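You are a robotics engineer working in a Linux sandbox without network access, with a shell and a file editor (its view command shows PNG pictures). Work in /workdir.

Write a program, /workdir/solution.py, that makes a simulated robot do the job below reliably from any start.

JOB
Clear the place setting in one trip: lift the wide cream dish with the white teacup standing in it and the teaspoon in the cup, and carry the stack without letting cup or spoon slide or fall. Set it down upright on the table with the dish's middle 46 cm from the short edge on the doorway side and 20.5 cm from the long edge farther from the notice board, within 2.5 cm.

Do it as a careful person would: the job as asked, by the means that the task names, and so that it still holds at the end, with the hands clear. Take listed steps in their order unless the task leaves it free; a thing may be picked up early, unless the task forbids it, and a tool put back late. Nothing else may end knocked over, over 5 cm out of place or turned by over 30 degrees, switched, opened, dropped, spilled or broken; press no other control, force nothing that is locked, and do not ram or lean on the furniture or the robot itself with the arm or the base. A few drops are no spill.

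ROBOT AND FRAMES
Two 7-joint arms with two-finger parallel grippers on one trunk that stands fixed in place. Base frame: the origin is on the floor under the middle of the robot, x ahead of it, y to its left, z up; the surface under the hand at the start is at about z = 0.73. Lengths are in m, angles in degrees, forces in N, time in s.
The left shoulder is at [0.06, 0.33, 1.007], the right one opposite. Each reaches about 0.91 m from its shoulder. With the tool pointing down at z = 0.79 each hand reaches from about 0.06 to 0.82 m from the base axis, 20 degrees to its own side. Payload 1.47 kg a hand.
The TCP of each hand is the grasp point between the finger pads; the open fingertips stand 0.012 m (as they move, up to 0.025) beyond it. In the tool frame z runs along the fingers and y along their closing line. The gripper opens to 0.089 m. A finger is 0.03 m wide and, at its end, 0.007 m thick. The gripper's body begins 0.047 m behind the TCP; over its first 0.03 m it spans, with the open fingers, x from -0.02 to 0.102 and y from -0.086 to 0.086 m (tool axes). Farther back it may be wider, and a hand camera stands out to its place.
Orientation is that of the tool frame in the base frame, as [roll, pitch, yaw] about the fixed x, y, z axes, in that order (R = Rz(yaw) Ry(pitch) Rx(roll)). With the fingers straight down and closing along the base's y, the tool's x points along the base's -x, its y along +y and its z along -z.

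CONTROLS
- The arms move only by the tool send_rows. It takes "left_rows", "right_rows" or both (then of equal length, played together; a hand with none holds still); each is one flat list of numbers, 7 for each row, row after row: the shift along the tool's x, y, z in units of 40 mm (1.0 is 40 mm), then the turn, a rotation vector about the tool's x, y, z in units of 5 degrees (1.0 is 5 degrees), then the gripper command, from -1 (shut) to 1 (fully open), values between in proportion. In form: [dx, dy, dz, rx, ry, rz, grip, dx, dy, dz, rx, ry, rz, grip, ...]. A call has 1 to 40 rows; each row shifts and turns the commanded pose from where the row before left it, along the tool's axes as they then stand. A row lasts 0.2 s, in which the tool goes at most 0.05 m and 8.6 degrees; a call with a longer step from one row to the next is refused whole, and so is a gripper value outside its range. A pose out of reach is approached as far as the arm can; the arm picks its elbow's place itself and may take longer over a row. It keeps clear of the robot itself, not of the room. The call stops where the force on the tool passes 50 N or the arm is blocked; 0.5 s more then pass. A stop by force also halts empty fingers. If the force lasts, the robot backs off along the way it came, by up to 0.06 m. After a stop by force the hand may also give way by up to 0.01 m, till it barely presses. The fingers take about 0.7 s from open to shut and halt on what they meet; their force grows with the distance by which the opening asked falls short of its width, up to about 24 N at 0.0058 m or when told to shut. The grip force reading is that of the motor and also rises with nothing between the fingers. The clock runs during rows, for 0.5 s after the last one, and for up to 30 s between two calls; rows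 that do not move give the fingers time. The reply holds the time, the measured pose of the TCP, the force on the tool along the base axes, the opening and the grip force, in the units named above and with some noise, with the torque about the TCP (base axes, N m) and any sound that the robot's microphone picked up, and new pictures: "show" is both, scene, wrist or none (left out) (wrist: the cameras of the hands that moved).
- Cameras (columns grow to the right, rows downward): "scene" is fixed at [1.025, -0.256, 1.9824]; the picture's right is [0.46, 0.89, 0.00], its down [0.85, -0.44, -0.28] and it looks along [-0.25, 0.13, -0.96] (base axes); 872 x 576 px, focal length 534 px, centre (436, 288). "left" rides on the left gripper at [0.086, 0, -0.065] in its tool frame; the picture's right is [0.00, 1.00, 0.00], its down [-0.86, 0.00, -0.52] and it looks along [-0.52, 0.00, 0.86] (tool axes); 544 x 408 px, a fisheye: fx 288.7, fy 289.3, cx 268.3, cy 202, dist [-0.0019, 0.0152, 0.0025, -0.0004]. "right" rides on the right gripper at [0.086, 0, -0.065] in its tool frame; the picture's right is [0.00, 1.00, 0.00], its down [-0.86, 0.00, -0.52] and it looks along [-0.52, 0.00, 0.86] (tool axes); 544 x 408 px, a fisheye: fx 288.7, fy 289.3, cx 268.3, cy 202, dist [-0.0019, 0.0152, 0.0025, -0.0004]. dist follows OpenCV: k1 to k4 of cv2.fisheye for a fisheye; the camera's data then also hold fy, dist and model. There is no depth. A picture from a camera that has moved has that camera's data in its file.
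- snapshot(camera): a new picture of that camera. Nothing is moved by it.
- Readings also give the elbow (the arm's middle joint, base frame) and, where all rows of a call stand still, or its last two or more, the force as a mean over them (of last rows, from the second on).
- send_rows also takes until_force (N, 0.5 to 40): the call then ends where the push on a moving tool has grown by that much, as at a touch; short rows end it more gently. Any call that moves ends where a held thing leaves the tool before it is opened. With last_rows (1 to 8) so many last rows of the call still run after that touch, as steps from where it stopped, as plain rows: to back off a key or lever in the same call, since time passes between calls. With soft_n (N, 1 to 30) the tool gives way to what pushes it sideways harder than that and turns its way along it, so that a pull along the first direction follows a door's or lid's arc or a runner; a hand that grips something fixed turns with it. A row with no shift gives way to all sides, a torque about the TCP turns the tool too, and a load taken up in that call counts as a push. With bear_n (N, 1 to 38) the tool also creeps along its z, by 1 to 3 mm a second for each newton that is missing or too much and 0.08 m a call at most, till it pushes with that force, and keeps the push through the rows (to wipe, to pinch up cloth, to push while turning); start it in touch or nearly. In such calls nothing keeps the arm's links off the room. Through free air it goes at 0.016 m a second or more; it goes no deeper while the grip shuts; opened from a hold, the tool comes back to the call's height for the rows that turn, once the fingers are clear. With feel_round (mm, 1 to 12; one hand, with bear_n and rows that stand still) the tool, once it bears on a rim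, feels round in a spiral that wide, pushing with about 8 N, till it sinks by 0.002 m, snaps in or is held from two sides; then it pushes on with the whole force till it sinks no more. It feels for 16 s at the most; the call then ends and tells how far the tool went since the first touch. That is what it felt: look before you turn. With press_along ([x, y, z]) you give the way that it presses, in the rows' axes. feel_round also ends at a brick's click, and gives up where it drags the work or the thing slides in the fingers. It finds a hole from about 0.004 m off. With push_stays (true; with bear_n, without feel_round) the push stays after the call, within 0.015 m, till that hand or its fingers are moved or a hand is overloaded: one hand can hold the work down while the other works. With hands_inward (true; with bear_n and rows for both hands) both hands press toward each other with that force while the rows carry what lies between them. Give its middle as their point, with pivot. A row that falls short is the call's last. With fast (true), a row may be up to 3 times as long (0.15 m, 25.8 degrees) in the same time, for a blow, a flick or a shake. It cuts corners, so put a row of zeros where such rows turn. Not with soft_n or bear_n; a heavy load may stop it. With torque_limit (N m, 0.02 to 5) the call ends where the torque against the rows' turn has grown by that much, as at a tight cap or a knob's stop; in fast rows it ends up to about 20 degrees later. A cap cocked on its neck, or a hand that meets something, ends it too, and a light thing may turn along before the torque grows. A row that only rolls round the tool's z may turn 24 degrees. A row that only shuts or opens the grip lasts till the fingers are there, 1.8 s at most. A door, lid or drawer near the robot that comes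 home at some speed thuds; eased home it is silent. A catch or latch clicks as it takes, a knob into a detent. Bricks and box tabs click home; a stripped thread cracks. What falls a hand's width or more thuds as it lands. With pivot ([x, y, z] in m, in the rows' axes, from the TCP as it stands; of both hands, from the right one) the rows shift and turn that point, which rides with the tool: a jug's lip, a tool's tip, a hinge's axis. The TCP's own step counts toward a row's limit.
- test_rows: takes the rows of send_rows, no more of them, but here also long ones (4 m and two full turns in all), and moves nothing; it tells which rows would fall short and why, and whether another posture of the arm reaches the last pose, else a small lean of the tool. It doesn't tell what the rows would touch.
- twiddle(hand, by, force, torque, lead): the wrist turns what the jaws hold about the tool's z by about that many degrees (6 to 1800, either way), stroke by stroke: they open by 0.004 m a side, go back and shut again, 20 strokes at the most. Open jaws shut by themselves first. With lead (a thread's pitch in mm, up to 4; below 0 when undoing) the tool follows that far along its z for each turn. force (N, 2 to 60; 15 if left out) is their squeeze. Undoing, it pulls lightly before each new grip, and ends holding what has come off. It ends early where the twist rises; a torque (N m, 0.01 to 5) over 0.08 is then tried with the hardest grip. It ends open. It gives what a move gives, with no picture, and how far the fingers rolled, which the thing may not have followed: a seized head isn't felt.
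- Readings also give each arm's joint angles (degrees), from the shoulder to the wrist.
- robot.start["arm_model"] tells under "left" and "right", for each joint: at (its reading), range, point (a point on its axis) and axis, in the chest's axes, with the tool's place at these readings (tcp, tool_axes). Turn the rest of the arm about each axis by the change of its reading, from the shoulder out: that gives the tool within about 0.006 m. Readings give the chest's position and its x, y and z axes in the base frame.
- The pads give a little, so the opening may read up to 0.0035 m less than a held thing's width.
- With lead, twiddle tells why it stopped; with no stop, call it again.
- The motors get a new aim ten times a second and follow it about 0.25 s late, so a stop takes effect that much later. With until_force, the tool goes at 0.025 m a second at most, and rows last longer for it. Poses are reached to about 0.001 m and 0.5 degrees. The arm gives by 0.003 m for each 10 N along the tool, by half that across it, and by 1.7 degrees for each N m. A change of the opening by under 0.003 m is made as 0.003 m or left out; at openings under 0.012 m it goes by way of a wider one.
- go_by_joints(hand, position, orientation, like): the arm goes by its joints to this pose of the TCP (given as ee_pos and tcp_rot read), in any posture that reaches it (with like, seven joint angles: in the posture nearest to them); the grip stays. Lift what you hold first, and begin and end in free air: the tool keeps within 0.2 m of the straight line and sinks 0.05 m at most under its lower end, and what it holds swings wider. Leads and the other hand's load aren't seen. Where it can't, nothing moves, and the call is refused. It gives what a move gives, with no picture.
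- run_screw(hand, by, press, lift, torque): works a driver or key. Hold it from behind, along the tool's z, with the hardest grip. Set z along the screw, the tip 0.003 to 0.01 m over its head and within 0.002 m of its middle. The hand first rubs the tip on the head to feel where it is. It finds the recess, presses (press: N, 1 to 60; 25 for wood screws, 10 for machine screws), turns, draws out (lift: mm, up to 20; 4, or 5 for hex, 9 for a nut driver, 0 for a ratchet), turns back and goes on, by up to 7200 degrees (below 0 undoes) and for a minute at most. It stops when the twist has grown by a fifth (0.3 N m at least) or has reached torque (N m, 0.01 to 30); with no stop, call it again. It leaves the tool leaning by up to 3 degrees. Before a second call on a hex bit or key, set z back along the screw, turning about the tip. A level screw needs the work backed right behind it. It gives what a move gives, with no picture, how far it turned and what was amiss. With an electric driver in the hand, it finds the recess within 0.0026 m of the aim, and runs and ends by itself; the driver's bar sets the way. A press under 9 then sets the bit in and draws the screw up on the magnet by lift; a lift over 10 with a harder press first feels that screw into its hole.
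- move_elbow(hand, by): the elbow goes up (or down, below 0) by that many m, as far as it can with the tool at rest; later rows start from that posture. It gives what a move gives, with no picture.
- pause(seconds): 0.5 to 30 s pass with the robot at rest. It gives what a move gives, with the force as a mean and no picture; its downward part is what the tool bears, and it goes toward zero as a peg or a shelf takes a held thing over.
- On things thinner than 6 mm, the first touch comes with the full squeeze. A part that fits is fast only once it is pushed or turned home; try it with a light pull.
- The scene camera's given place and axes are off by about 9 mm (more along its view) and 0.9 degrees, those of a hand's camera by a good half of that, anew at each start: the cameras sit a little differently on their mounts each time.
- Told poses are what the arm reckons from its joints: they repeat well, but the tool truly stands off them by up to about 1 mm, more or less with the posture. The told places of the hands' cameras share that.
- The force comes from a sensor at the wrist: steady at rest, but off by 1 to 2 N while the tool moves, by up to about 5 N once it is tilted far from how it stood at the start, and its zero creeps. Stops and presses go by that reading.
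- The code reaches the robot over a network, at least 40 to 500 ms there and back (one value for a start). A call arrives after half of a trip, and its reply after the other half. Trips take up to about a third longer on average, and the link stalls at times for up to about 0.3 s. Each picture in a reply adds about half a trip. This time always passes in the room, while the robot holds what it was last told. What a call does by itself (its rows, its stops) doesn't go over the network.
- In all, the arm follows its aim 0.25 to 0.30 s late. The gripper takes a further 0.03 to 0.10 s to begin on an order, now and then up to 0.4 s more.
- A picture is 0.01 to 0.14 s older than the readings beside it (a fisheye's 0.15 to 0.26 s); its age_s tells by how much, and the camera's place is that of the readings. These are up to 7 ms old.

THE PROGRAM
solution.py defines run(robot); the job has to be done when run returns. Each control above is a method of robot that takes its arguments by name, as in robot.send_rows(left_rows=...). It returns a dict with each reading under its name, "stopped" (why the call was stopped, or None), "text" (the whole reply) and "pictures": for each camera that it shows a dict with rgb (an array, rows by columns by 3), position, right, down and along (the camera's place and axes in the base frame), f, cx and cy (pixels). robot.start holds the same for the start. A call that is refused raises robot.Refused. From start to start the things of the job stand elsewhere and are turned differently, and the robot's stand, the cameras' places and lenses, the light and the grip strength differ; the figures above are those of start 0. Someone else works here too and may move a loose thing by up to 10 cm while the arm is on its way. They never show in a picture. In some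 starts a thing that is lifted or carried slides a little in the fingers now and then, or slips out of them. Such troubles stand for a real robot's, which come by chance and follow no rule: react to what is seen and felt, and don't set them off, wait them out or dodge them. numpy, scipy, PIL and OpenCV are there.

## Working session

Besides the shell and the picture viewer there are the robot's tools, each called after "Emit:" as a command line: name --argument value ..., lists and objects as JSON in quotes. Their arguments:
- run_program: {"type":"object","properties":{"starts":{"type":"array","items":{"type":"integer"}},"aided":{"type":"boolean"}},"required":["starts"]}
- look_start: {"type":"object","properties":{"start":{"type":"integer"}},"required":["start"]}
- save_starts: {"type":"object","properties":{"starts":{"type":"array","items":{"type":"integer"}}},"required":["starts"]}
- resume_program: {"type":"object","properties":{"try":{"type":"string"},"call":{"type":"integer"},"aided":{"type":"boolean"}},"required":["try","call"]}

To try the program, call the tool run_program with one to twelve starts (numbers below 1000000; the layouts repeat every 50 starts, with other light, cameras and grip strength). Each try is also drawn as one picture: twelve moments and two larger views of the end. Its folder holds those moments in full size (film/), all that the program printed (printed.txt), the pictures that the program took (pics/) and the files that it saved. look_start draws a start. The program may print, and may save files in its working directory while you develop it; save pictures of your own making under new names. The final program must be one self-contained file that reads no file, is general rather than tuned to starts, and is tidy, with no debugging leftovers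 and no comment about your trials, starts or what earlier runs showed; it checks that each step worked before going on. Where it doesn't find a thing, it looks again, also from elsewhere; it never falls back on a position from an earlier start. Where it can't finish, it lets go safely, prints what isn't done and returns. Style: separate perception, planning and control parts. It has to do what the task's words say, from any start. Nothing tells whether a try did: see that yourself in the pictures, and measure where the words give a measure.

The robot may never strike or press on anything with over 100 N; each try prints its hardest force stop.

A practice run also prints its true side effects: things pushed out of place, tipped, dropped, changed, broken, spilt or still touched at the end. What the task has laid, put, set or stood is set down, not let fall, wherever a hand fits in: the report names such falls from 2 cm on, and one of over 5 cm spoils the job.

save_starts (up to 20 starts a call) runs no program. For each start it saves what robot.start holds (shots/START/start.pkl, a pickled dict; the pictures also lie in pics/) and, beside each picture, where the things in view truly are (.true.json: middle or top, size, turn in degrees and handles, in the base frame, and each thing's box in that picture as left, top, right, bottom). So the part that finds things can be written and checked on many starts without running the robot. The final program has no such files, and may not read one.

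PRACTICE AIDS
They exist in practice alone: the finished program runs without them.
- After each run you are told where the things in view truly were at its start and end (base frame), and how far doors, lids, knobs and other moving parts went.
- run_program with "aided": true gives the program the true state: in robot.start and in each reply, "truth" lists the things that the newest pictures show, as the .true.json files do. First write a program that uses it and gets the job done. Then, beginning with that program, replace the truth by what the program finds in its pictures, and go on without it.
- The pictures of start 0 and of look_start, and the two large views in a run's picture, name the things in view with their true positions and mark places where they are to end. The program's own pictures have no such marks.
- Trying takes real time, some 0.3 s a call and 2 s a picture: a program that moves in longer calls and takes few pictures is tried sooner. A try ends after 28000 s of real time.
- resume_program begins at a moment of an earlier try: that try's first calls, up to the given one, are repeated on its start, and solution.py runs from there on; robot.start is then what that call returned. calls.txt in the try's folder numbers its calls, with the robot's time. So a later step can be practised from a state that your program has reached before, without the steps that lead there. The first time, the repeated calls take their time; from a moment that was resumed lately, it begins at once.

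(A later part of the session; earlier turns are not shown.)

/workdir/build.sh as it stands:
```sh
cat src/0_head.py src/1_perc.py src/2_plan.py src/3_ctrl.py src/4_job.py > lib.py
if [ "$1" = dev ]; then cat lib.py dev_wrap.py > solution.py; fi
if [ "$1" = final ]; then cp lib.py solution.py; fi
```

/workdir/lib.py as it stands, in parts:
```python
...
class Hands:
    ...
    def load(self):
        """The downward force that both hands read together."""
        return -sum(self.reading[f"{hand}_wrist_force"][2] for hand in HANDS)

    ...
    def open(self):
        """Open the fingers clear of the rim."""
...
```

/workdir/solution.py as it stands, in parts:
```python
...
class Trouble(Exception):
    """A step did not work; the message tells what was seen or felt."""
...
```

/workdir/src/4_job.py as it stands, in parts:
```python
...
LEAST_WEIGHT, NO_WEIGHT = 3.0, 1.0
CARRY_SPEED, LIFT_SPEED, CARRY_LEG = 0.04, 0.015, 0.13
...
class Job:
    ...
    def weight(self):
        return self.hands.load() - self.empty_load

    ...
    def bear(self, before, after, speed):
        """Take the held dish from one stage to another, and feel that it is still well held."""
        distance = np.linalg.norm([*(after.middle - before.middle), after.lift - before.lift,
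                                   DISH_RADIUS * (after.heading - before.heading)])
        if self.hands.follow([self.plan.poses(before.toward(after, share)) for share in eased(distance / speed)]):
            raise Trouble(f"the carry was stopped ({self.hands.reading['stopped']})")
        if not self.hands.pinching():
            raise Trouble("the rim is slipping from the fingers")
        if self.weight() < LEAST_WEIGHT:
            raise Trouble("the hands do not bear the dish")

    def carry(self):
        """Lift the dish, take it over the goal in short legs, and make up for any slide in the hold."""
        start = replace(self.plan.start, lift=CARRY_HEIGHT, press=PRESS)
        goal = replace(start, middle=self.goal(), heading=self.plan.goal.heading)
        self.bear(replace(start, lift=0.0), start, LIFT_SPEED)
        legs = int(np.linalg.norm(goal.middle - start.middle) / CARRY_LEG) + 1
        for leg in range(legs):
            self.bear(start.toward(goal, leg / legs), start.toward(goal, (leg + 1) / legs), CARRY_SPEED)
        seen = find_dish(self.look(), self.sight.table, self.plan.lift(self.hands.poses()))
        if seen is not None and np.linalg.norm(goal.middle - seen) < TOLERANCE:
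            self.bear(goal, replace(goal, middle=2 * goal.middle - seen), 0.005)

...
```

```bash
cd /workdir && ls runs/027_start201 runs/027_start201/film runs/027_start201/pics | head -80; cat m1.py; cat dev_wrap.py
```

```text
runs/027_start201:
calls.txt
film
film.png
log.pkl
pics
printed.txt
solution.py
trace.txt

runs/027_start201/film:
00_0s.png
01_10s.png
02_16s.png
03_30s.png
04_36s.png
05_41s.png
06_53s.png
07_59s.png
08_67s.png
09_78s.png
10_85s.png
11_86s.png

runs/027_start201/pics:
000_left.json
000_left.png
000_right.json
000_right.png
000_scene.json
000_scene.png
003_left.json
003_left.png
003_right.json
003_right.png
003_scene.json
003_scene.png
006_left.json
006_left.png
006_right.json
006_right.png
006_scene.json
006_scene.png
009_left.json
009_left.png
009_right.json
009_right.png
009_scene.json
009_scene.png
015_left.json
015_left.png
015_right.json
015_right.png
015_scene.json
015_scene.png
017_left.json
017_left.png
017_right.json
017_right.png
017_scene.json
017_scene.png
019_left.json
019_left.png
019_right.json
019_right.png
019_scene.json
019_scene.png
021_left.json
021_left.png
021_right.json
021_right.png
021_scene.json
021_scene.png
031_left.json
031_left.png
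031_right.json
031_right.png
031_scene.json
031_scene.png
044_left.json
import glob,re,sys,numpy as np
for d in sorted(sum([glob.glob('runs/%s*'%a) for a in sys.argv[1:]],[])):
    L=[l for l in open(d+'/trace.txt')]
    P=lambda l:[(np.array(eval(a)),np.array(eval(b)),float(c)) for a,b,c in re.findall(r'\| [lr] (\[.*?\]) F(\[.*?\]) w(-?[\d.]+)',l)]
    k=[i for i,l in enumerate(L) if 'pinch/shut' in l]
    if not k: print(d,'no pinch'); continue
    k=k[0]; e=-sum(h[1][2] for h in P(L[k-1]))
    B=[P(l) for l in L if 'carry/bear' in l]
    W=[-sum(h[1][2] for h in b)-e for b in B]
    w=np.array([[h[2] for h in b] for b in B])
    S=[P(l) for l in L if 'set_down' in l]
    ws=min(min(h[2] for h in s) for s in S)
    print('%-13s shut %s carry w %.1f..%.1f setdown w %.1f  weight %.1f..%.1f  side %.0f  n_set %d stops %d'%(d[5:],[h[2] for h in P(L[k])],w.min(),w.max(),ws,min(W),max(W),max(np.linalg.norm(h[1][:2]) for b in B for h in b),len(S),sum('stopped' in l for l in L)))


import pickle
_run = run
class Spy:
    def __init__(s, robot):
        s.r, s.start, s.Refused, s.log, s.out = robot, robot.start, robot.Refused, [('start', robot.start)], open('trace.txt', 'w')
    def __getattr__(s, name):
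        def call(**k):
            import inspect
            st = getattr(s.r, name)(**k)
            tag = '/'.join(f.function for f in inspect.stack()[1:6][::-1] if f.function not in ('run', 'attempt', 'follow'))
            if name != 'test_rows':
                line = '%-30s t%.1f ' % (tag[-30:], st['time_s'])
                for h in HANDS: line += '| %s %s F%s w%.1f ' % (h[0], st[h+'_ee_pos'], st[h+'_wrist_force'], st[h+'_grip_width']*1e3)
                for t in st.get('truth', []):
                    if t['name'] in ('pasta bowl', 'teaspoon'): line += '| %s %s %s' % (t['name'][3:6], t['centre'], t['tilt'])
                print(line, st['stopped'] or '', file=s.out, flush=True)
                if st.get('pictures'): s.log.append((tag, st))
            return st
        return call
def run(robot):
    spy = Spy(robot)
    try: _run(spy)
    finally:
        for _, r in spy.log:
            for q in r['pictures'].values(): q['rgb'] = cv2.imencode('.png', q['rgb'])[1]
        pickle.dump(spy.log, open('log.pkl', 'wb'))
```

```bash
cd /workdir && cat src/2_plan.py
```

```text
# ======================================================================================
# Planning
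# ======================================================================================

APPROACH_SLOPE = np.radians(30)   # flat enough for the rim, steep enough to clear the table
PINCH_RADIUS, PINCH_HEIGHT = 0.103, 0.044   # the middle of the pinched part of the rim
PINCH_DEPTH = 0.0146              # how far the fingertip reaches past that middle
FINGER_TIP, FINGER_HALF_WIDTH = 0.025, 0.015
STAND_OFF = 0.055                 # along the fingers, from the pinch to clear of the rim
HOVER, CARRY_HEIGHT = 0.17, 0.04
PRESS = 0.005                     # hands that lean inward keep the rim in, should a pinch slide
MOST_TURN = np.radians(27)        # of the dish on its way

# Where the hands look down on the table from: x, y, z and the turn of the tool.
SURVEY_STATIONS = [{"left": (0.45, 0.16, 1.08, -0.2), "right": (0.45, -0.16, 1.08, -0.1)},
                   {"left": (0.60, 0.42, 1.12, -0.35), "right": (0.53, -0.50, 1.12, -0.7)},
                   {"left": (0.38, 0.25, 1.12, -0.3), "right": (0.38, -0.36, 1.12, -0.35)}]
SURVEY_SHIFTS = [(0, 0, 0), (0.03, 0.02, 0.04), (-0.03, -0.02, 0.07)]   # for looking again
FINGERS_DOWN = np.diag([-1.0, 1.0, -1.0])

# The hand as spheres in the tool frame (x, y, z, radius): fingers, body, camera, wrist.
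HAND_SPHERES = np.array([
    [0, 0, 0, 0.025], [0, 0.046, -0.045, 0.02], [0, -0.046, -0.045, 0.02],
    [0, 0, -0.075, 0.048], [0, 0, -0.12, 0.045], [-0.05, 0, -0.11, 0.025],
    [0.086, 0, -0.07, 0.021], [0.055, 0, -0.11, 0.015],
    [0, 0, -0.18, 0.042], [0, 0, -0.247, 0.05]])
# The forearm as spheres (share of the way from wrist to elbow, radius).
FOREARM_SPHERES = np.array([[0, 0.058], [0.25, 0.07], [0.5, 0.07], [0.75, 0.065], [1, 0.065]])
COLUMN_RADIUS = 0.065             # of the column under each shoulder
STRAIGHT_ELBOW = np.radians(23)   # the elbow's reading with the arm stretched out


class Arm:
    """Kinematics of one arm, for many postures (rows of joint angles) at once."""

    def __init__(self, start, hand):
        model, chest = start["arm_model"][hand], np.array(start["chest position"])
        self.outward = 1 if hand == "left" else -1
        self.at = np.radians(model["at"])
        self.limits = np.radians(model["range"])
        self.limits[3, 0] = STRAIGHT_ELBOW
        self.points = np.array(model["point"]) + chest
        self.axes = np.array(model["axis"]) / np.linalg.norm(model["axis"], axis=1)[:, None]
        self.tcp = np.array(model["tcp"]) + chest
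        self.tool = Rotation.from_matrix(np.transpose(model["tool_axes"])).as_matrix()

    def forward(self, q):
        """The TCP, the tool's axes, and a point on and the direction of each joint's axis."""
        turn, shift = np.tile(np.eye(3), (len(q), 1, 1)), np.zeros((len(q), 3))
        points, axes = [], []
        for point, axis, angle in zip(self.points, self.axes, (q - self.at).T):
            points.append(turn @ point + shift)
            axes.append(turn @ axis)
            turn = turn @ Rotation.from_rotvec(angle[:, None] * axis).as_matrix()
            shift = points[-1] - turn @ point
        return turn @ self.tcp + shift, turn @ self.tool, np.stack(points, 1), np.stack(axes, 1)

    def solve(self, q, place, frame, rounds):
        """Go to the poses with the least joint motion, as the robot does; also gives the miss."""
        for _ in range(rounds):
            tcp, tool, points, axes = self.forward(q)
            twist = Rotation.from_matrix(frame @ tool.transpose(0, 2, 1)).as_rotvec()
            miss = np.concatenate([place - tcp, 0.3 * twist], axis=1)
            effect = np.concatenate([np.cross(axes, tcp[:, None] - points), 0.3 * axes], axis=2)
            damped = effect.transpose(0, 2, 1) @ effect + 2e-4 * np.eye(6)
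            step = (effect @ np.linalg.solve(damped, miss[..., None]))[..., 0]
            q = q + step / np.maximum(1, np.abs(step).max(1, keepdims=True) / 0.5)
        return q, np.linalg.norm(miss, axis=1)

    def seeds(self, xy):
        """Postures to start from when reaching for a place: the elbow up, and ever more out."""
        away = xy - self.points[0, :2]
        bearing, out = np.degrees(np.arctan2(away[1], away[0])), self.outward
        return np.radians([[-out * bearing - swing, 45 + swing / 2, -out * 1.4 * swing, 95, 45, 45, -40]
                           for swing in (0, 25, 50)])

    def spheres(self, q):
        """Centres (postures, spheres, 3) and radii of the spheres of the hand and forearm."""
        tcp, tool, points, _ = self.forward(q)
        hand = tcp[:, None] + HAND_SPHERES[:, :3] @ tool.transpose(0, 2, 1)
        wrist, elbow = points[:, None, 4], points[:, None, 3]
        forearm = wrist + FOREARM_SPHERES[:, :1] * (elbow - wrist)
        return (np.concatenate([hand, forearm], axis=1),
                np.concatenate([HAND_SPHERES[:, 3], FOREARM_SPHERES[:, 1]]))


@dataclass(frozen=True)
class Stage:
    """Where the dish is, which way the hold faces, and how far the hands draw off or press in."""
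    middle: np.ndarray
    heading: float
    lift: float = 0.0
    back: float = 0.0
    press: float = 0.0

    def toward(self, other, share):
        return Stage(*(a + share * (b - a) for a, b in
                       zip(vars(self).values(), vars(other).values())))


@dataclass(frozen=True)
class Pinch:
    """One hand's pose on the rim, for a dish at the origin and a hold that faces along x."""
    place: np.ndarray
    frame: np.ndarray

    @classmethod
    def on_rim(cls, hand, skew, camera_side):
        """Fingers over and under the rim, angled by skew against its radius.  The pads slope
        along the radius only, and both touch on it, so the pinch does not roll the dish."""
        slope = np.arcsin(np.sin(APPROACH_SLOPE) / np.cos(skew))
        inward, across = np.array([np.cos(slope), 0, -np.sin(slope)]), np.array([0, 1.0, 0])
        z = np.cos(skew) * inward + np.sin(skew) * across
        y = camera_side * np.cross(inward, across)
        leading_side = np.sign(skew) * (np.sin(skew) * inward - np.cos(skew) * across)
        place = (np.array([-PINCH_RADIUS, 0, PINCH_HEIGHT]) + PINCH_DEPTH * inward
                 - FINGER_TIP * z - FINGER_HALF_WIDTH * leading_side)
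        side = turned(np.pi if hand == "left" else 0.0)
        return cls(side @ place, side @ np.column_stack([np.cross(y, z), y, z]))

    def pose(self, stage):
        turn = turned(stage.heading)
        inward = -np.sign(self.place[0]) * np.array([1.0, 0.0, 0.0])
        place = turn @ (self.place - stage.back * self.frame[:, 2] + stage.press * inward)
        return on_table(stage.middle, stage.lift) + place, turn @ self.frame


@dataclass(frozen=True)
class Plan:
    pinches: dict      # by hand
    postures: dict     # by hand: the joint angles for hovering beside the dish
    start: Stage
    goal: Stage

    def poses(self, stage):
        return {hand: pinch.pose(stage) for hand, pinch in self.pinches.items()}

    def lift(self, poses):
        """How high over the table hands at these poses hold the dish."""
        return np.mean([poses[hand][0][2] - place[2] for hand, (place, _) in self.poses(self.start).items()])


def survey_poses(attempt):
    """The poses, by hand, to look from; each attempt has others than the one before."""
    shift = np.array(SURVEY_SHIFTS[attempt % len(SURVEY_SHIFTS)])
    return [{hand: (shift + place, turned(turn) @ FINGERS_DOWN) for hand, (*place, turn) in station.items()}
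            for station in SURVEY_STATIONS]


def route(start, goal):
    """The stages from hovering beside the dish to hovering beside its new place."""
    carry = [replace(start.toward(goal, share), lift=CARRY_HEIGHT) for share in np.linspace(0, 1, 6)]
    return [replace(start, back=STAND_OFF, lift=HOVER), replace(start, back=STAND_OFF), start,
            *carry, goal, replace(goal, back=STAND_OFF), replace(goal, back=STAND_OFF, lift=HOVER)]


def gap_to(obstacles, centres, radii):
    """The gap between spheres and the things that stand on the table."""
    aside = obstacles.query(centres[..., :2], distance_upper_bound=0.25)[0]
    return np.hypot(aside, np.maximum(0, centres[..., 2] - TABLE_Z - OBSTACLE_HEIGHT)) - radii


def lack(value, least, ample):
    """0 for an ample value, rising to 1 at the least that will do, infinite below."""
    return np.where(value < least, np.inf, (np.maximum(0, ample - value) / (ample - least)) ** 2)


def posture_cost(arm, q, obstacles):
    """How near the postures come to joint limits, obstacles, the table and the arm's column."""
    centres, radii = arm.spheres(q)
    to_limit = np.minimum(q - arm.limits[:, 0], arm.limits[:, 1] - q).min(1)
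    forearm = slice(len(HAND_SPHERES), None)
    to_table = (centres[:, forearm, 2] - TABLE_Z - radii[forearm]).min(1)
    to_column = np.linalg.norm(centres[:, :-3, :2] - arm.points[0, :2], axis=2) - radii[:-3]
    return (lack(to_limit, np.radians(6), np.radians(22))
            + 2 * lack(gap_to(obstacles, centres, radii).min(1), 0.0, 0.035)
            + lack(to_table, 0.02, 0.07)
            + lack(to_column.min(1) - COLUMN_RADIUS, 0.02, 0.07))


def best_pinches(arm, hand, routes, obstacles, skews):
    """For each route, the cheapest way for one arm to follow it: (cost, pinch, first posture)."""
    options = [(Pinch.on_rim(hand, skew, side), seed, (skew / 0.6) ** 2 + 0.3 * bool(skew))
               for skew, side, seed in product(skews, (1, -1), arm.seeds(routes[0][0].middle))]
    pinches, seeds, costs = zip(*options)
    places = np.array([pinch.place for pinch in pinches])
    frames = np.array([pinch.frame for pinch in pinches])
    q, worst, travel, first = np.tile(seeds, (len(routes), 1)), 0.0, 0.0, None
    for stages in zip(*routes):
        turns = [turned(stage.heading) for stage in stages]
        place = np.concatenate([on_table(s.middle, s.lift) + (places - s.back * frames[:, :, 2]) @ turn.T
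                                for s, turn in zip(stages, turns)])
        frame = np.concatenate([turn @ frames for turn in turns])
        if first is None:
            q, miss = arm.solve(q, place, frame, rounds=16)
            q = first = (q + np.pi) % (2 * np.pi) - np.pi
        else:
            before, (q, miss) = q, arm.solve(q, place, frame, rounds=5)
            travel = travel + ((q - before) ** 2).sum(1)
        worst = np.maximum(worst, np.where(miss < 0.003, posture_cost(arm, q, obstacles), np.inf))
    total = (worst + 0.15 * travel).reshape(len(routes), -1) + costs
    first = first.reshape(len(routes), -1, 7)
    return [(total[i, k], pinches[k], first[i, k]) for i, k in enumerate(total.argmin(1))]


def plan_carry(arms, dish, goal, obstacle_places):
    """Two-handed ways to take the dish to the goal, the safest first."""
    obstacles = cKDTree(obstacle_places)
    if obstacles.query(np.linspace(dish, goal, 30))[0].min() < DISH_RADIUS:
        raise Trouble("something stands in the dish's way")
    ends = [(Stage(dish, first), Stage(goal, last))
            for first, last in product(np.radians(range(45, 126, 8)), repeat=2) if abs(first - last) < MOST_TURN]
    routes = [route(*pair) for pair in ends]
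    skews = np.radians([0, -20, 20, -35, 35])
    best = {hand: best_pinches(arms[hand], hand, routes, obstacles, skews) for hand in HANDS}
    costs = [sum(best[hand][i][0] for hand in HANDS) + (start.heading - end.heading) ** 2
             for i, (start, end) in enumerate(ends)]
    return [Plan({hand: best[hand][i][1] for hand in HANDS}, {hand: best[hand][i][2] for hand in HANDS}, *ends[i])
            for i in np.argsort(costs) if np.isfinite(costs[i])]
```

View /workdir/runs/027_start201/film.png

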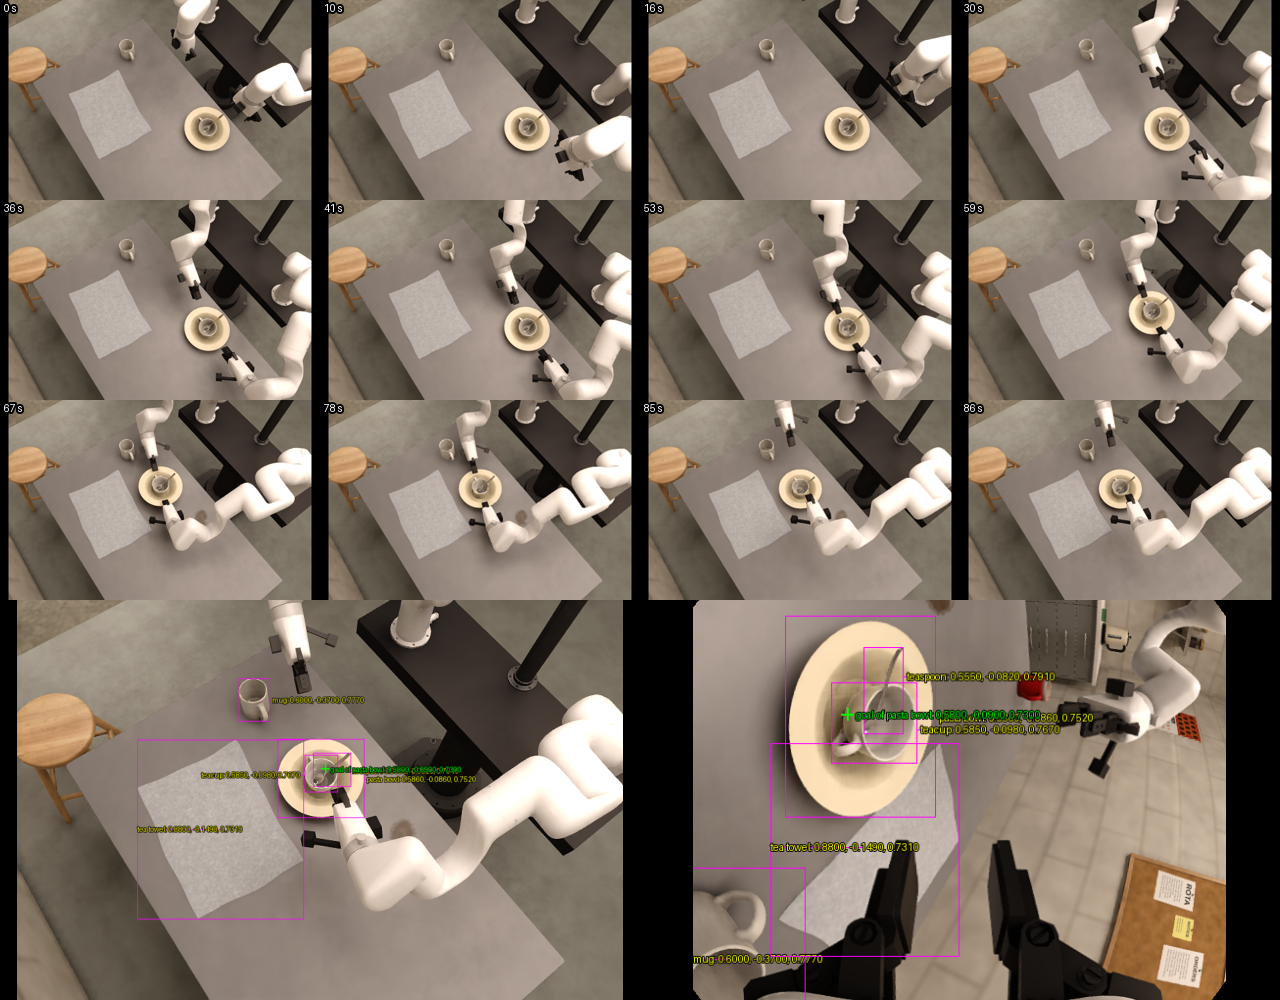

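```bash
cd /workdir && python3 - <<'E'
import pickle
L=pickle.load(open('runs/027_start201/log.pkl','rb'))
for tag,st in L:
    print(tag, st['time_s'], [ (st[h+'_wrist_force'], st[h+'_wrist_torque'], st[h+'_joint angles'], st[h+'_tcp_rot']) for h in ('left',)])
E
python3 m1.py 024 027
```

```text
start 0.0 [([0.0, 0.0, 0.0], [0.0, 0.0, 0.0], [55.6, -23.6, -39.9, 124.8, -15.5, 74.3, -157.6], [-180.0, 0.0, -180.0])]
survey/look/look 4.7 [([0.1, 0.0, -0.1], [-0.01, 0.03, 0.0], [63.5, -13.1, -35.1, 109.6, -7.8, 81.1, -161.2], [179.9, 0.3, 168.5])]
survey/look/look 10.4 [([0.2, -0.1, -0.1], [0.01, 0.04, 0.0], [127.4, -63.1, -63.7, 66.0, -72.6, 122.9, -175.1], [179.9, 0.2, 160.0])]
survey/look/look 15.9 [([0.6, -0.4, 0.1], [0.04, 0.08, -0.01], [61.1, -34.7, -31.6, 117.1, -17.4, 93.2, -164.1], [180.0, 0.1, 162.7])]
approach/look/look 31.9 [([-4.4, 1.7, -0.2], [-0.17, -0.34, 0.61], [-12.7, 36.4, -20.8, 79.0, 52.3, 113.3, -47.7], [120.1, 0.2, -13.0])]
approach/look/look 35.9 [([-4.1, 1.5, 0.1], [-0.12, -0.33, 0.57], [-12.9, 43.4, -19.0, 83.6, 52.0, 105.1, -56.1], [119.7, -0.2, -13.1])]
approach/look/look 41.2 [([-3.9, 1.7, -0.3], [-0.18, -0.3, 0.55], [-13.7, 50.5, -17.3, 83.1, 52.5, 100.2, -60.4], [119.7, -0.2, -13.1])]
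approach/look/look 45.8 [([-4.3, 1.8, -0.2], [-0.16, -0.33, 0.59], [-9.7, 48.6, -15.6, 91.4, 54.5, 93.3, -62.3], [119.7, -0.2, -13.1])]
carry/look/look 67.2 [([-1.3, 9.1, -0.3], [-0.63, 0.02, 0.57], [12.8, 55.9, -3.3, 71.9, 63.2, 80.9, -37.8], [119.3, 0.4, -20.4])]
inspect/look/look 85.6 [([-3.9, 1.8, -0.5], [-0.21, -0.27, 0.55], [6.4, 45.8, -1.6, 64.1, 58.6, 93.5, -24.9], [119.0, 0.2, -20.7])]
024_start100  shut [9.3, 10.9] carry w 8.3..11.5 setdown w 6.7  weight 6.7..7.4  side 7  n_set 4 stops 0
024_start101  shut [9.9, 9.5] carry w 7.6..9.9 setdown w 8.0  weight 6.4..7.4  side 11  n_set 3 stops 0
024_start102  shut [9.5, 9.2] carry w 9.5..9.9 setdown w 9.2  weight 6.1..6.9  side 5  n_set 4 stops 0
024_start103  shut [11.2, 10.0] carry w 10.4..11.2 setdown w 10.4  weight 6.4..7.2  side 7  n_set 4 stops 0
024_start105  shut [9.6, 9.3] carry w 9.3..9.9 setdown w 9.3  weight 7.3..7.8  side 8  n_set 4 stops 0
024_start107  shut [9.6, 9.9] carry w 9.6..10.5 setdown w 9.6  weight 6.6..7.5  side 5  n_set 3 stops 0
runs/024_start109 no pinch
024_start110  shut [10.0, 10.8] carry w 10.0..10.8 setdown w 9.6  weight 6.2..6.9  side 10  n_set 3 stops 0
024_start115  shut [10.3, 9.2] carry w 8.7..10.3 setdown w 8.7  weight 6.7..7.3  side 8  n_set 4 stops 0
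024_start116  shut [10.0, 10.0] carry w 10.0..10.4 setdown w 10.0  weight 6.3..6.9  side 8  n_set 3 stops 0
024_start118  shut [10.9, 9.9] carry w 8.3..14.0 setdown w 8.3  weight 6.4..7.0  side 13  n_set 3 stops 0
024_start119  shut [9.9, 9.9] carry w 7.5..10.7 setdown w 8.1  weight 6.4..6.7  side 12  n_set 3 stops 0
027_start109  shut [10.4, 10.4] carry w 9.2..10.8 setdown w 8.8  weight 7.1..7.4  side 8  n_set 4 stops 0
027_start153  shut [11.2, 10.0] carry w 5.6..11.2 setdown w 5.3  weight 6.6..7.3  side 14  n_set 4 stops 0
027_start156  shut [10.5, 10.9] carry w 10.5..11.6 setdown w 10.5  weight 6.5..7.0  side 5  n_set 4 stops 0
027_start160  shut [9.2, 11.5] carry w 9.2..11.5 setdown w 9.2  weight 7.2..7.7  side 10  n_set 4 stops 0
027_start162  shut [10.3, 10.8] carry w 10.0..11.5 setdown w 10.3  weight 6.3..6.9  side 7  n_set 4 stops 0
027_start164  shut [10.7, 9.6] carry w 9.6..11.3 setdown w 9.6  weight 6.5..6.9  side 7  n_set 4 stops 0
027_start165  shut [9.7, 9.7] carry w 8.0..9.9 setdown w 7.6  weight 6.7..7.4  side 9  n_set 2 stops 0
027_start201  shut [9.5, 10.1] carry w 8.5..10.4 setdown w 7.2  weight 3.0..7.0  side 10  n_set 4 stops 0
027_start203  shut [11.6, 9.9] carry w 9.9..11.6 setdown w 9.5  weight 6.9..7.4  side 8  n_set 5 stops 0
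027_start205  shut [9.6, 11.3] carry w 10.1..11.3 setdown w 9.6  weight 6.6..7.4  side 7  n_set 4 stops 0
027_start212  shut [10.0, 10.7] carry w 8.5..11.1 setdown w 8.1  weight 6.6..7.3  side 10  n_set 5 stops 0
027_start215  shut [10.3, 9.1] carry w 9.1..10.3 setdown w 9.1  weight 7.2..7.7  side 6  n_set 4 stops 0
```

```bash
cd /workdir && cat src/1_perc.py
```

```text
# ======================================================================================
# Perception
# ======================================================================================

# How far each camera may sit from its told place: shift along, and turn about, its own axes.
MOUNT_PLAY = {"scene": np.array([0.007, 0.007, 0.012, 0.011, 0.011, 0.011]),
              "left": np.array([0.004, 0.004, 0.007, 0.006, 0.006, 0.006]),
              "right": np.array([0.004, 0.004, 0.007, 0.006, 0.006, 0.006])}
SIZE_PLAY = 0.003                 # of the table's sides
WORK_AREA = np.array([[0.1, -0.9], [1.3, 0.9]])

# From log RGB to brightness, yellowness and redness; exposure and colour cast only shift these.
SHADES = np.array([[1 / 3, 1 / 3, 1 / 3], [1, 1, -2], [2, -2, 0]], np.float32)
CREAM = np.array([0.6, 0.8, 0.0], np.float32)    # how the dish differs from the table
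WHITE = np.array([0.0, -1.0, 0.0], np.float32)   # how the cup differs from the dish
RIM_POINTS, SWEEP_STEP = 72, 0.003

# The least evidence that counts as having seen a thing.
LEAST_EDGE = 0.012                # change of shade per pixel
LEAST_TABLE = 0.4                 # share of its outline, as a mean over the views
LEAST_RIM = 0.6                   # share of the rim, summed over the views
LEAST_CUP, LEAST_SPOON = 0.3, 0.15   # contrast


def circle(count):
    """Level unit vectors (count, 3), evenly all round."""
    angles = np.linspace(0, 2 * np.pi, count, endpoint=False)
    return np.column_stack([np.cos(angles), np.sin(angles), np.zeros(count)])


def grid(area, step):
    """Places (along x, along y, 2) that cover an area given by two corners."""
    lines = (np.arange(low, high, step) for low, high in np.transpose(area))
    return np.stack(np.meshgrid(*lines, indexing="ij"), axis=-1)


def perpendicular(vectors):
    """Unit vectors at right angles to vectors in a picture."""
    return vectors[..., ::-1] * [1, -1] / (np.linalg.norm(vectors, axis=-1, keepdims=True) + 1e-9)


def sample(image, pixels):
    """An image's values at a sheet of pixels (rows, columns, 2); zero outside the image."""
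    return cv2.remap(image, pixels.astype(np.float32), None, cv2.INTER_LINEAR)


class View:
    """One picture, with the geometry of its camera."""

    def __init__(self, camera, picture, mounts):
        self.camera, self.mounts = camera, mounts
        self.position = np.array(picture["position"])
        self.axes = np.array([picture["right"], picture["down"], picture["along"]])
        self.focal = np.array([picture["f"], picture.get("fy", picture["f"])])
        self.centre = np.array([picture["cx"], picture["cy"]])
        self.fisheye = picture["dist"] if picture.get("model") == "fisheye" else None
        rgb = cv2.GaussianBlur(picture["rgb"].astype(np.float32), (0, 0), 1.0)
        self.shades = np.log(rgb + 12) @ SHADES.T
        self.slopes = [cv2.Sobel(self.shades, -1, dx, 1 - dx, scale=1 / 8) for dx in (1, 0)]
        self.clear = 1 - cv2.dilate(self.hidden(rgb.max(axis=2)), np.ones((9, 9)))

    def hidden(self, value):
        """The pixels of a hand's camera that show its black fingers, the hand or nothing."""
        if self.camera not in HANDS:
            return np.zeros_like(value)
        dark = value < 0.36 * np.percentile(value, 70)
        dark[:len(dark) // 2] = False
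        blobs = cv2.connectedComponents(dark.astype(np.uint8))[1]
        fingers = dark & np.isin(blobs, blobs[-len(dark) // 6:])
        return (np.maximum.accumulate(fingers, axis=0) | (value < 8)).astype(np.float32)

    def pose(self, mounts=None):
        """The camera's place and axes, corrected for the way that it sits on its mount."""
        mount = (mounts or self.mounts)[self.camera]
        return self.position + mount[:3] @ self.axes, cv2.Rodrigues(mount[3:])[0] @ self.axes

    def rays(self, points):
        """Points in the camera's own frame."""
        position, axes = self.pose()
        return (points - position) @ axes.T

    def project(self, points):
        """The pixels (..., 2) at which points are seen."""
        rays = self.rays(points)
        if self.fisheye is None:
            scale = 1 / np.maximum(rays[..., 2], 1e-6)
        else:
            aside = np.hypot(rays[..., 0], rays[..., 1]) + 1e-9
            angle = np.arctan2(aside, rays[..., 2])
            scale = angle * np.polyval([*self.fisheye[::-1], 1], np.minimum(angle, 1.4) ** 2) / aside
        return self.centre + self.focal * rays[..., :2] * scale[..., None]

    def sees(self, pixels):
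        return (sample(self.clear, pixels) > 0.99).astype(np.float32)

    def laid_out(self, places, height):
        """The shades at a sheet of places on a level plane, and which of them are in sight."""
        pixels = self.project(on_table(places, height))
        return sample(self.shades, pixels), self.sees(pixels)

    def steps_across(self, points, outward):
        """How the shades fall off outward at a sheet of points, and a pixel's length there."""
        nudge, pixels = 0.002, self.project(points)
        normal = perpendicular(self.project(points + nudge * np.cross(UP, outward)) - pixels)
        stride = (normal * (self.project(points + nudge * outward) - pixels)).sum(-1)
        inward = normal * (-np.sign(stride) * self.sees(pixels))[..., None]
        steps = sum(sample(slope, pixels) * inward[..., [i]] for i, slope in enumerate(self.slopes))
        return steps, nudge / (np.abs(stride) + 1e-9)

    def line_contrast(self, lines, width):
        """How much lines (rows of points) differ, over most of their length, from both sides."""
        pixels = self.project(lines)
        distance = np.linalg.norm(self.rays(lines), axis=-1, keepdims=True)
        aside = perpendicular(np.gradient(pixels, axis=1)) * self.focal * width / distance
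        middle, one, other = (sample(self.shades, pixels + side * aside) for side in (0, 1, -1))
        both = np.maximum(0, ((one - middle) * (other - middle)).sum(-1))
        return np.percentile(np.sqrt(both) * self.sees(pixels), 25, axis=1)


@dataclass(frozen=True)
class Table:
    corner: np.ndarray     # the near right one
    yaw: float
    size: np.ndarray

    def place(self, from_long_edge, from_short_edge):
        return self.corner + turned(self.yaw)[:2, :2] @ [from_long_edge, from_short_edge]

    def insets(self, xy):
        """How far places lie inside the near, right, far and left edges (..., 4)."""
        local = (xy - self.corner) @ turned(self.yaw)[:2, :2]
        return np.concatenate([local, self.size - local], axis=-1)

    def edges(self):
        """For the same four edges: points along it, and the outward direction at each."""
        axes = turned(self.yaw)[:, :2].T
        along, zero = np.linspace(0.02, 0.98, 60), np.zeros(60)
        shares = np.transpose([[zero, along], [along, zero], [zero + 1, along], [along, zero + 1]], (0, 2, 1))
        points = on_table(self.corner) + (shares * self.size) @ axes
        return zip(points, np.broadcast_to(np.concatenate([-axes, axes])[:, None], points.shape))


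@dataclass(frozen=True)
class Trace:
    """Rays, in a camera's frame, to the points that were found on an outline."""
    view: View
    rays: np.ndarray
    blur: np.ndarray       # how far off each point may be

    @classmethod
    def near(cls, view, points, outward, reach, shade=None):
        """The sharpest edge within reach of an expected outline; with a shade inside, if given."""
        offsets = np.linspace(-reach, reach, 41)
        strip = points[:, None] + offsets[:, None] * outward[:, None]
        steps, pixel = view.steps_across(strip, outward[:, None])
        steps = cv2.blur(steps, (1, 3))
        strength = np.linalg.norm(steps, axis=-1) if shade is None else steps @ shade / 2
        best = strength.argmax(1)
        rows = np.flatnonzero((strength.max(1) > LEAST_EDGE) & (best > 0) & (best < len(offsets) - 1))
        return cls(view, view.rays(strip[rows, best[rows]]), np.hypot(pixel[rows, best[rows]], 0.001))

    @classmethod
    def of_rim(cls, view, dish, lift, reach):
        outward = circle(RIM_POINTS)
        return cls.near(view, on_table(dish, RIM_HEIGHT + lift) + DISH_RADIUS * outward, outward, reach, CREAM)

    def hits(self, height, mounts):
        """Where the rays meet a level plane, and how far they run sideways for each metre down."""
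        position, axes = self.view.pose(mounts)
        rays = self.rays @ axes
        lean = rays[:, :2] / -rays[:, 2:]
        return position[:2] + lean * (position[2] - TABLE_Z - height), lean

    def rim_misses(self, dish, lift, mounts=None):
        """How far, in blurs, the rays pass outside the rounded lip of a dish at this place."""
        places, lean = self.hits(RIM_HEIGHT + lift, mounts)
        radius = np.linalg.norm(places - dish, axis=1)
        slant = np.hypot(1, (lean * (places - dish)).sum(1) / radius)
        return (radius - DISH_RADIUS + LIP_RADIUS * (1 - slant)) / self.blur

    def edge_misses(self, table, side, mounts):
        """How far, in blurs, the rays fall inside one of the table's edges."""
        return table.insets(self.hits(0.0, mounts)[0])[:, side] / self.blur


def tempered(misses, reach):
    """Misses for a least-squares fit: wild ones count for little, and neighbours not in full."""
    misses = np.concatenate(misses)
    return 0.4 * misses / np.hypot(1, misses * 0.004 / reach)


def search_table(views):
    """The rectangle of the table's size whose sides lie best on edges, or None."""
    step, best, table = 0.006, LEAST_TABLE, None
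    deep, wide = np.round(TABLE_SIZE / step).astype(int)
    for yaw in np.radians(range(-9, 10, 3)):
        places = grid(WORK_AREA, step) @ turned(yaw)[:2, :2].T
        edges = np.zeros((2, *places.shape[:2]), np.float32)
        for view in views:
            shades, seen = view.laid_out(places, 0.0)
            for axis, window in enumerate([(5, 1), (1, 5)]):
                slope = np.linalg.norm(cv2.blur(np.gradient(shades, axis=axis), window), axis=-1)
                edge = np.minimum(slope / 0.04, 1) ** 2 * cv2.erode(seen, None)
                edges[axis] += cv2.dilate(edge, np.ones((5, 5))) / len(views)
        long = cv2.boxFilter(edges[0], -1, (wide, 1), anchor=(0, 0))[:, :-wide]
        short = cv2.boxFilter(edges[1], -1, (1, deep), anchor=(0, 0))[:-deep]
        scores = cv2.blur(long[:-deep] + long[deep:] + short[:, :-wide] + short[:, wide:], (3, 3)) / 4
        if scores.max() > best:
            best = scores.max()
            table = Table(places[np.unravel_index(scores.argmax(), scores.shape)], yaw, TABLE_SIZE)
    return table


def ring_scores(views, area, height, radius, shade):
    """Places in an area, and how much more of a shade lies inside a circle round each than outside."""
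    step = radius / 24
    places = grid(area, step)
    distance = np.hypot(*np.mgrid[-30:31, -30:31])
    bands = [(np.abs(distance - middle) < 2.4).astype(np.float32) for middle in (21, 27)]
    scores = 0
    for view in views:
        shades, seen = view.laid_out(places, height)
        shares = [cv2.filter2D(seen, -1, band / band.sum()) for band in bands]
        inner, outer = (cv2.filter2D(shades @ shade * seen, -1, band / band.sum()) / np.maximum(share, 0.01)
                        for band, share in zip(bands, shares))
        scores = scores + np.clip(inner - outer, 0, 0.8) * np.minimum(*shares) ** 2
    return places.reshape(-1, 2), scores.ravel()


def search_dish(views, table, lift):
    """Roughly where on or over the table the cream dish is."""
    places, scores = ring_scores(views, WORK_AREA, RIM_HEIGHT + lift, DISH_RADIUS, CREAM)
    return places[np.argmax(scores * (table.insets(places).min(-1) > 0.02))]


def find_dish(views, table, lift=0.0):
    """The middle of the dish, or None."""
    dish = search_dish(views, table, lift)
    for reach in (0.02, 0.008):
        traces = [Trace.of_rim(view, dish, lift, reach) for view in views]
        if sum(len(trace.rays) for trace in traces) < LEAST_RIM * RIM_POINTS:
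            return None
        dish = least_squares(lambda at: tempered([trace.rim_misses(at, lift) for trace in traces], reach),
                             dish, x_scale=0.005).x
    on_rim = sum(np.sum(np.abs(trace.rim_misses(dish, lift)) < 2.5) for trace in traces)
    return dish if on_rim > LEAST_RIM * RIM_POINTS else None


def find_cup(views, dish):
    """The middle of the cup's opening, if the cup stands upright in the dish, or None."""
    places, scores = ring_scores(views, [dish - DISH_RADIUS, dish + DISH_RADIUS], CUP_HEIGHT, CUP_RADIUS, WHITE)
    scores = scores * (np.linalg.norm(places - dish, axis=1) < DISH_RADIUS / 2)
    return places[scores.argmax()] if scores.max() > LEAST_CUP else None


def spoon_leans_in(views, cup):
    """Whether two cameras see a thin handle lean out over the cup's rim, at any bearing."""
    outward, along = circle(120)[:, None], np.linspace(0.012, 0.054, 12)[:, None]
    for slope, raised in product(np.radians(range(35, 61, 5)), (0.002, 0.006)):
        lines = (on_table(cup, CUP_HEIGHT + raised) + CUP_RADIUS * outward
                 + along * (np.cos(slope) * outward + np.sin(slope) * UP))
        if sum(view.line_contrast(lines, 0.008) > LEAST_SPOON for view in views).max() >= 2:
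            return True
    return False


class EdgeMap:
    """The directions of a view's edges, laid out on the table top, without those of the dish."""

    def __init__(self, view, places, dish):
        position = view.pose()[0]
        aside, self.above = places - position[:2], position[2] - TABLE_Z
        self.foot = -aside[0, 0, ::-1] / SWEEP_STEP
        shades, usable = view.laid_out(places, 0.0)
        usable *= np.linalg.norm(aside, axis=-1) < 1.5 * self.above
        for height in (0.0, RIM_HEIGHT, CUP_HEIGHT):
            usable *= np.linalg.norm(places - aside * height / self.above - dish, axis=-1) > DISH_RADIUS + 0.012
        slope = np.stack(np.gradient(cv2.GaussianBlur(shades[..., 0], (0, 0), 0.7)), axis=-1)
        weight = cv2.erode(usable, np.ones((5, 5))) / np.hypot(np.linalg.norm(slope, axis=-1), 0.025)
        self.edges = slope * weight[..., None]

    def raised(self, image, height, flags=0):
        """An image on the table top, slid along the view's rays to a height."""
        scale = 1 - height / self.above
        warp = np.column_stack([scale * np.eye(2), (1 - scale) * self.foot])
        return cv2.warpAffine(image, warp, image.shape[1::-1], flags=cv2.INTER_LINEAR | flags)

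    def lowered(self, image, height):
        return self.raised(image, height, cv2.WARP_INVERSE_MAP)


def standing_things(sightings, table):
    """Places (n, 2) where something other than the dish rises from the table.

    Seen from several sides, an edge meets itself only at its own height.  Edges that meet best
    on the table top belong to flat things, such as cloths, stains and shadows."""
    places = grid([table.corner - 0.15, table.corner + table.size + 0.15], SWEEP_STEP)
    maps = [EdgeMap(view, places, dish) for view, dish in sightings]
    heights = np.arange(0, 0.135, 0.008)
    support = np.empty((len(maps), len(heights), *places.shape[:2]), np.float32)
    for level, height in enumerate(heights):
        edges = [each.raised(each.edges, height) for each in maps]
        total = sum(edges)
        for index, (each, own) in enumerate(zip(maps, edges)):
            others_agreeing = cv2.blur(np.einsum("ijk,ijk->ij", own, total - own), (5, 5))
            support[index, level] = each.lowered(others_agreeing, height)
    support[:, 0] = [1.3 * cv2.dilate(flat, None) for flat in support[:, 0]]
    levels = support.argmax(1) * (support.max(1) > 0.7)
    votes = [sum(each.raised((np.abs(found - level) <= 1).astype(np.float32), heights[level])
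                 for each, found in zip(maps, levels)) for level in range(4, len(heights))]
    standing = cv2.erode(np.max(votes, axis=0), None) > 2.5
    return places[standing & (table.insets(places).min(-1) > 0.015)]


class Sight:
    """Fits the table, the dish and the cameras' mounts together to all that was seen."""

    def __init__(self):
        self.mounts = {camera: np.zeros(6) for camera in MOUNT_PLAY}
        self.table = None
        self.looks = []    # (views, where the dish stood in them)

    def views(self, pictures):
        return [View(camera, picture, self.mounts) for camera, picture in pictures.items()]

    def survey(self, looks):
        """Find the table in several looks at it; gives the places where other things stand."""
        self.mounts.update({camera: np.zeros(6) for camera in MOUNT_PLAY})
        from_hands = [view for views in looks for view in views if view.camera in HANDS]
        from_scene = [view for views in looks for view in views if view.camera not in HANDS]
        self.table = search_table(from_hands)
        if self.table is None:
            raise Trouble("the table's edges were not found")
        self.line_up(from_scene, search_dish(from_hands, self.table, 0.0))
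        self.looks = [(views, search_dish(views, self.table, 0.0)) for views in looks]
        for reach in (0.035, 0.015, 0.006):
            self.refine(reach)
        sightings = [(view, dish) for views, dish in self.looks for view in views
                     if view.camera in HANDS or views is looks[-1]]
        return standing_things(sightings, self.table)

    def line_up(self, views, dish):
        """Turn a distant camera on its mount, so that it sees the dish where nearer ones do."""
        seen = search_dish(views, self.table, 0.0)
        if np.linalg.norm(seen - dish) < DISH_RADIUS:
            rays = views[0].rays(on_table([dish, seen], RIM_HEIGHT))
            self.mounts[views[0].camera][3:] += np.cross(*(rays / np.linalg.norm(rays, axis=1, keepdims=True)))

    def dish(self, views):
        """The middle of the dish, which is to stand on the table."""
        dish = find_dish(views, self.table)
        if dish is None:
            raise Trouble("the dish was not found")
        return dish

    def learn_from(self, views):
        """Add a look from new angles, which pins the mounts down further."""
        self.looks.append((views, self.dish(views)))
        for reach in (0.015, 0.006):
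            self.refine(reach)

    def refine(self, reach):
        """One round of tracing the outlines near where they are expected, and fitting to them."""
        edges = [(side, Trace.near(view, *edge, reach)) for side, edge in enumerate(self.table.edges())
                 for views, _ in self.looks for view in views]
        rims = [(index, Trace.of_rim(view, dish, 0.0, reach))
                for index, (views, dish) in enumerate(self.looks) for view in views]
        play = np.concatenate(list(MOUNT_PLAY.values()))

        def unpack(numbers):
            mounts, corner, yaw, size, dishes = np.split(numbers, len(play) + np.array([0, 2, 3, 5]))
            return dict(zip(MOUNT_PLAY, mounts.reshape(-1, 6))), Table(corner, yaw[0], size), dishes.reshape(-1, 2)

        def misses(numbers):
            mounts, table, dishes = unpack(numbers)
            outlines = ([trace.edge_misses(table, side, mounts) for side, trace in edges]
                        + [trace.rim_misses(dishes[index], 0.0, mounts) for index, trace in rims])
            return np.concatenate([tempered(outlines, reach), numbers[:len(play)] / play,
                                   (table.size - TABLE_SIZE) / SIZE_PLAY])

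        guess = np.concatenate([*self.mounts.values(), self.table.corner, [self.table.yaw], self.table.size,
                                *(dish for _, dish in self.looks)])
        mounts, self.table, dishes = unpack(least_squares(misses, guess, x_scale=0.005, max_nfev=5).x)
        self.mounts.update(mounts)
        self.looks = [(views, dish) for (views, _), dish in zip(self.looks, dishes)]
```

```bash
cd /workdir && python3 - <<'E'
p='src/4_job.py'
s=open(p).read()
old='''            raise Trouble("the rim is slipping from the fingers")
        if self.weight() < LEAST_WEIGHT:
            raise Trouble("the hands do not bear the dish")
'''
new='''            raise Trouble("the rim is slipping from the fingers")
'''
assert old in s
s=s.replace(old,new)
old='''        self.bear(replace(start, lift=0.0), start, LIFT_SPEED)
'''
new='''        self.bear(replace(start, lift=0.0), start, LIFT_SPEED)
        if self.weight() < LEAST_WEIGHT:
            raise Trouble("the dish did not come up with the hands")
'''
assert old in s
s=s.replace(old,new)
open(p,'w').write(s)
E
sh build.sh final; python3 - <<'E'
import numpy as np
from scipy.spatial import cKDTree
t=cKDTree(np.empty((0,2)))
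print(t.query(np.zeros((3,2)))[0], t.query(np.zeros((2,3,2)),distance_upper_bound=.25)[0].shape)
import ast
src=open('/workdir/solution.py').read()
ast.parse(src); print(len(src.splitlines()), max(map(len,src.splitlines())))
E
grep -n -i -E "open\(|pickle|truth|debug|imwrite|start [0-9]|trial|TODO" solution.py; tail -25 solution.py
```

```text
[inf inf inf] (2, 3)
963 115
771:    def open(self):
926:            self.hands.open()
        if not self.placed:
            raise Trouble(f"the dish stands {100 * self.off_goal():.1f} cm from its place")
        cup = find_cup(views, self.dish)
        if cup is None or np.linalg.norm(cup - self.dish) > CUP_PLAY:
            raise Trouble("the cup is not seen standing in the middle of the dish")
        if not spoon_leans_in(views, cup):
            raise Trouble("the spoon is not seen in the cup")


def run(robot):
    job = Job(robot)
    for number in range(ATTEMPTS):
        try:
            job.attempt(number)
            print(f"Done: the dish stands {100 * job.off_goal():.1f} cm from its place, with cup and spoon.")
            return
        except (Trouble, robot.Refused) as trouble:
            print(f"Attempt {number + 1}: {trouble}.")
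        try:
            job.let_go()
        except (Trouble, robot.Refused) as trouble:
            print(f"Not done: the hands are not clear of the dish: {trouble}.")
            break
    print("Not done: the dish is in its place, but cup and spoon are not seen as they should be." if job.placed
          else "Not done: the dish is not seen in its place.")
```

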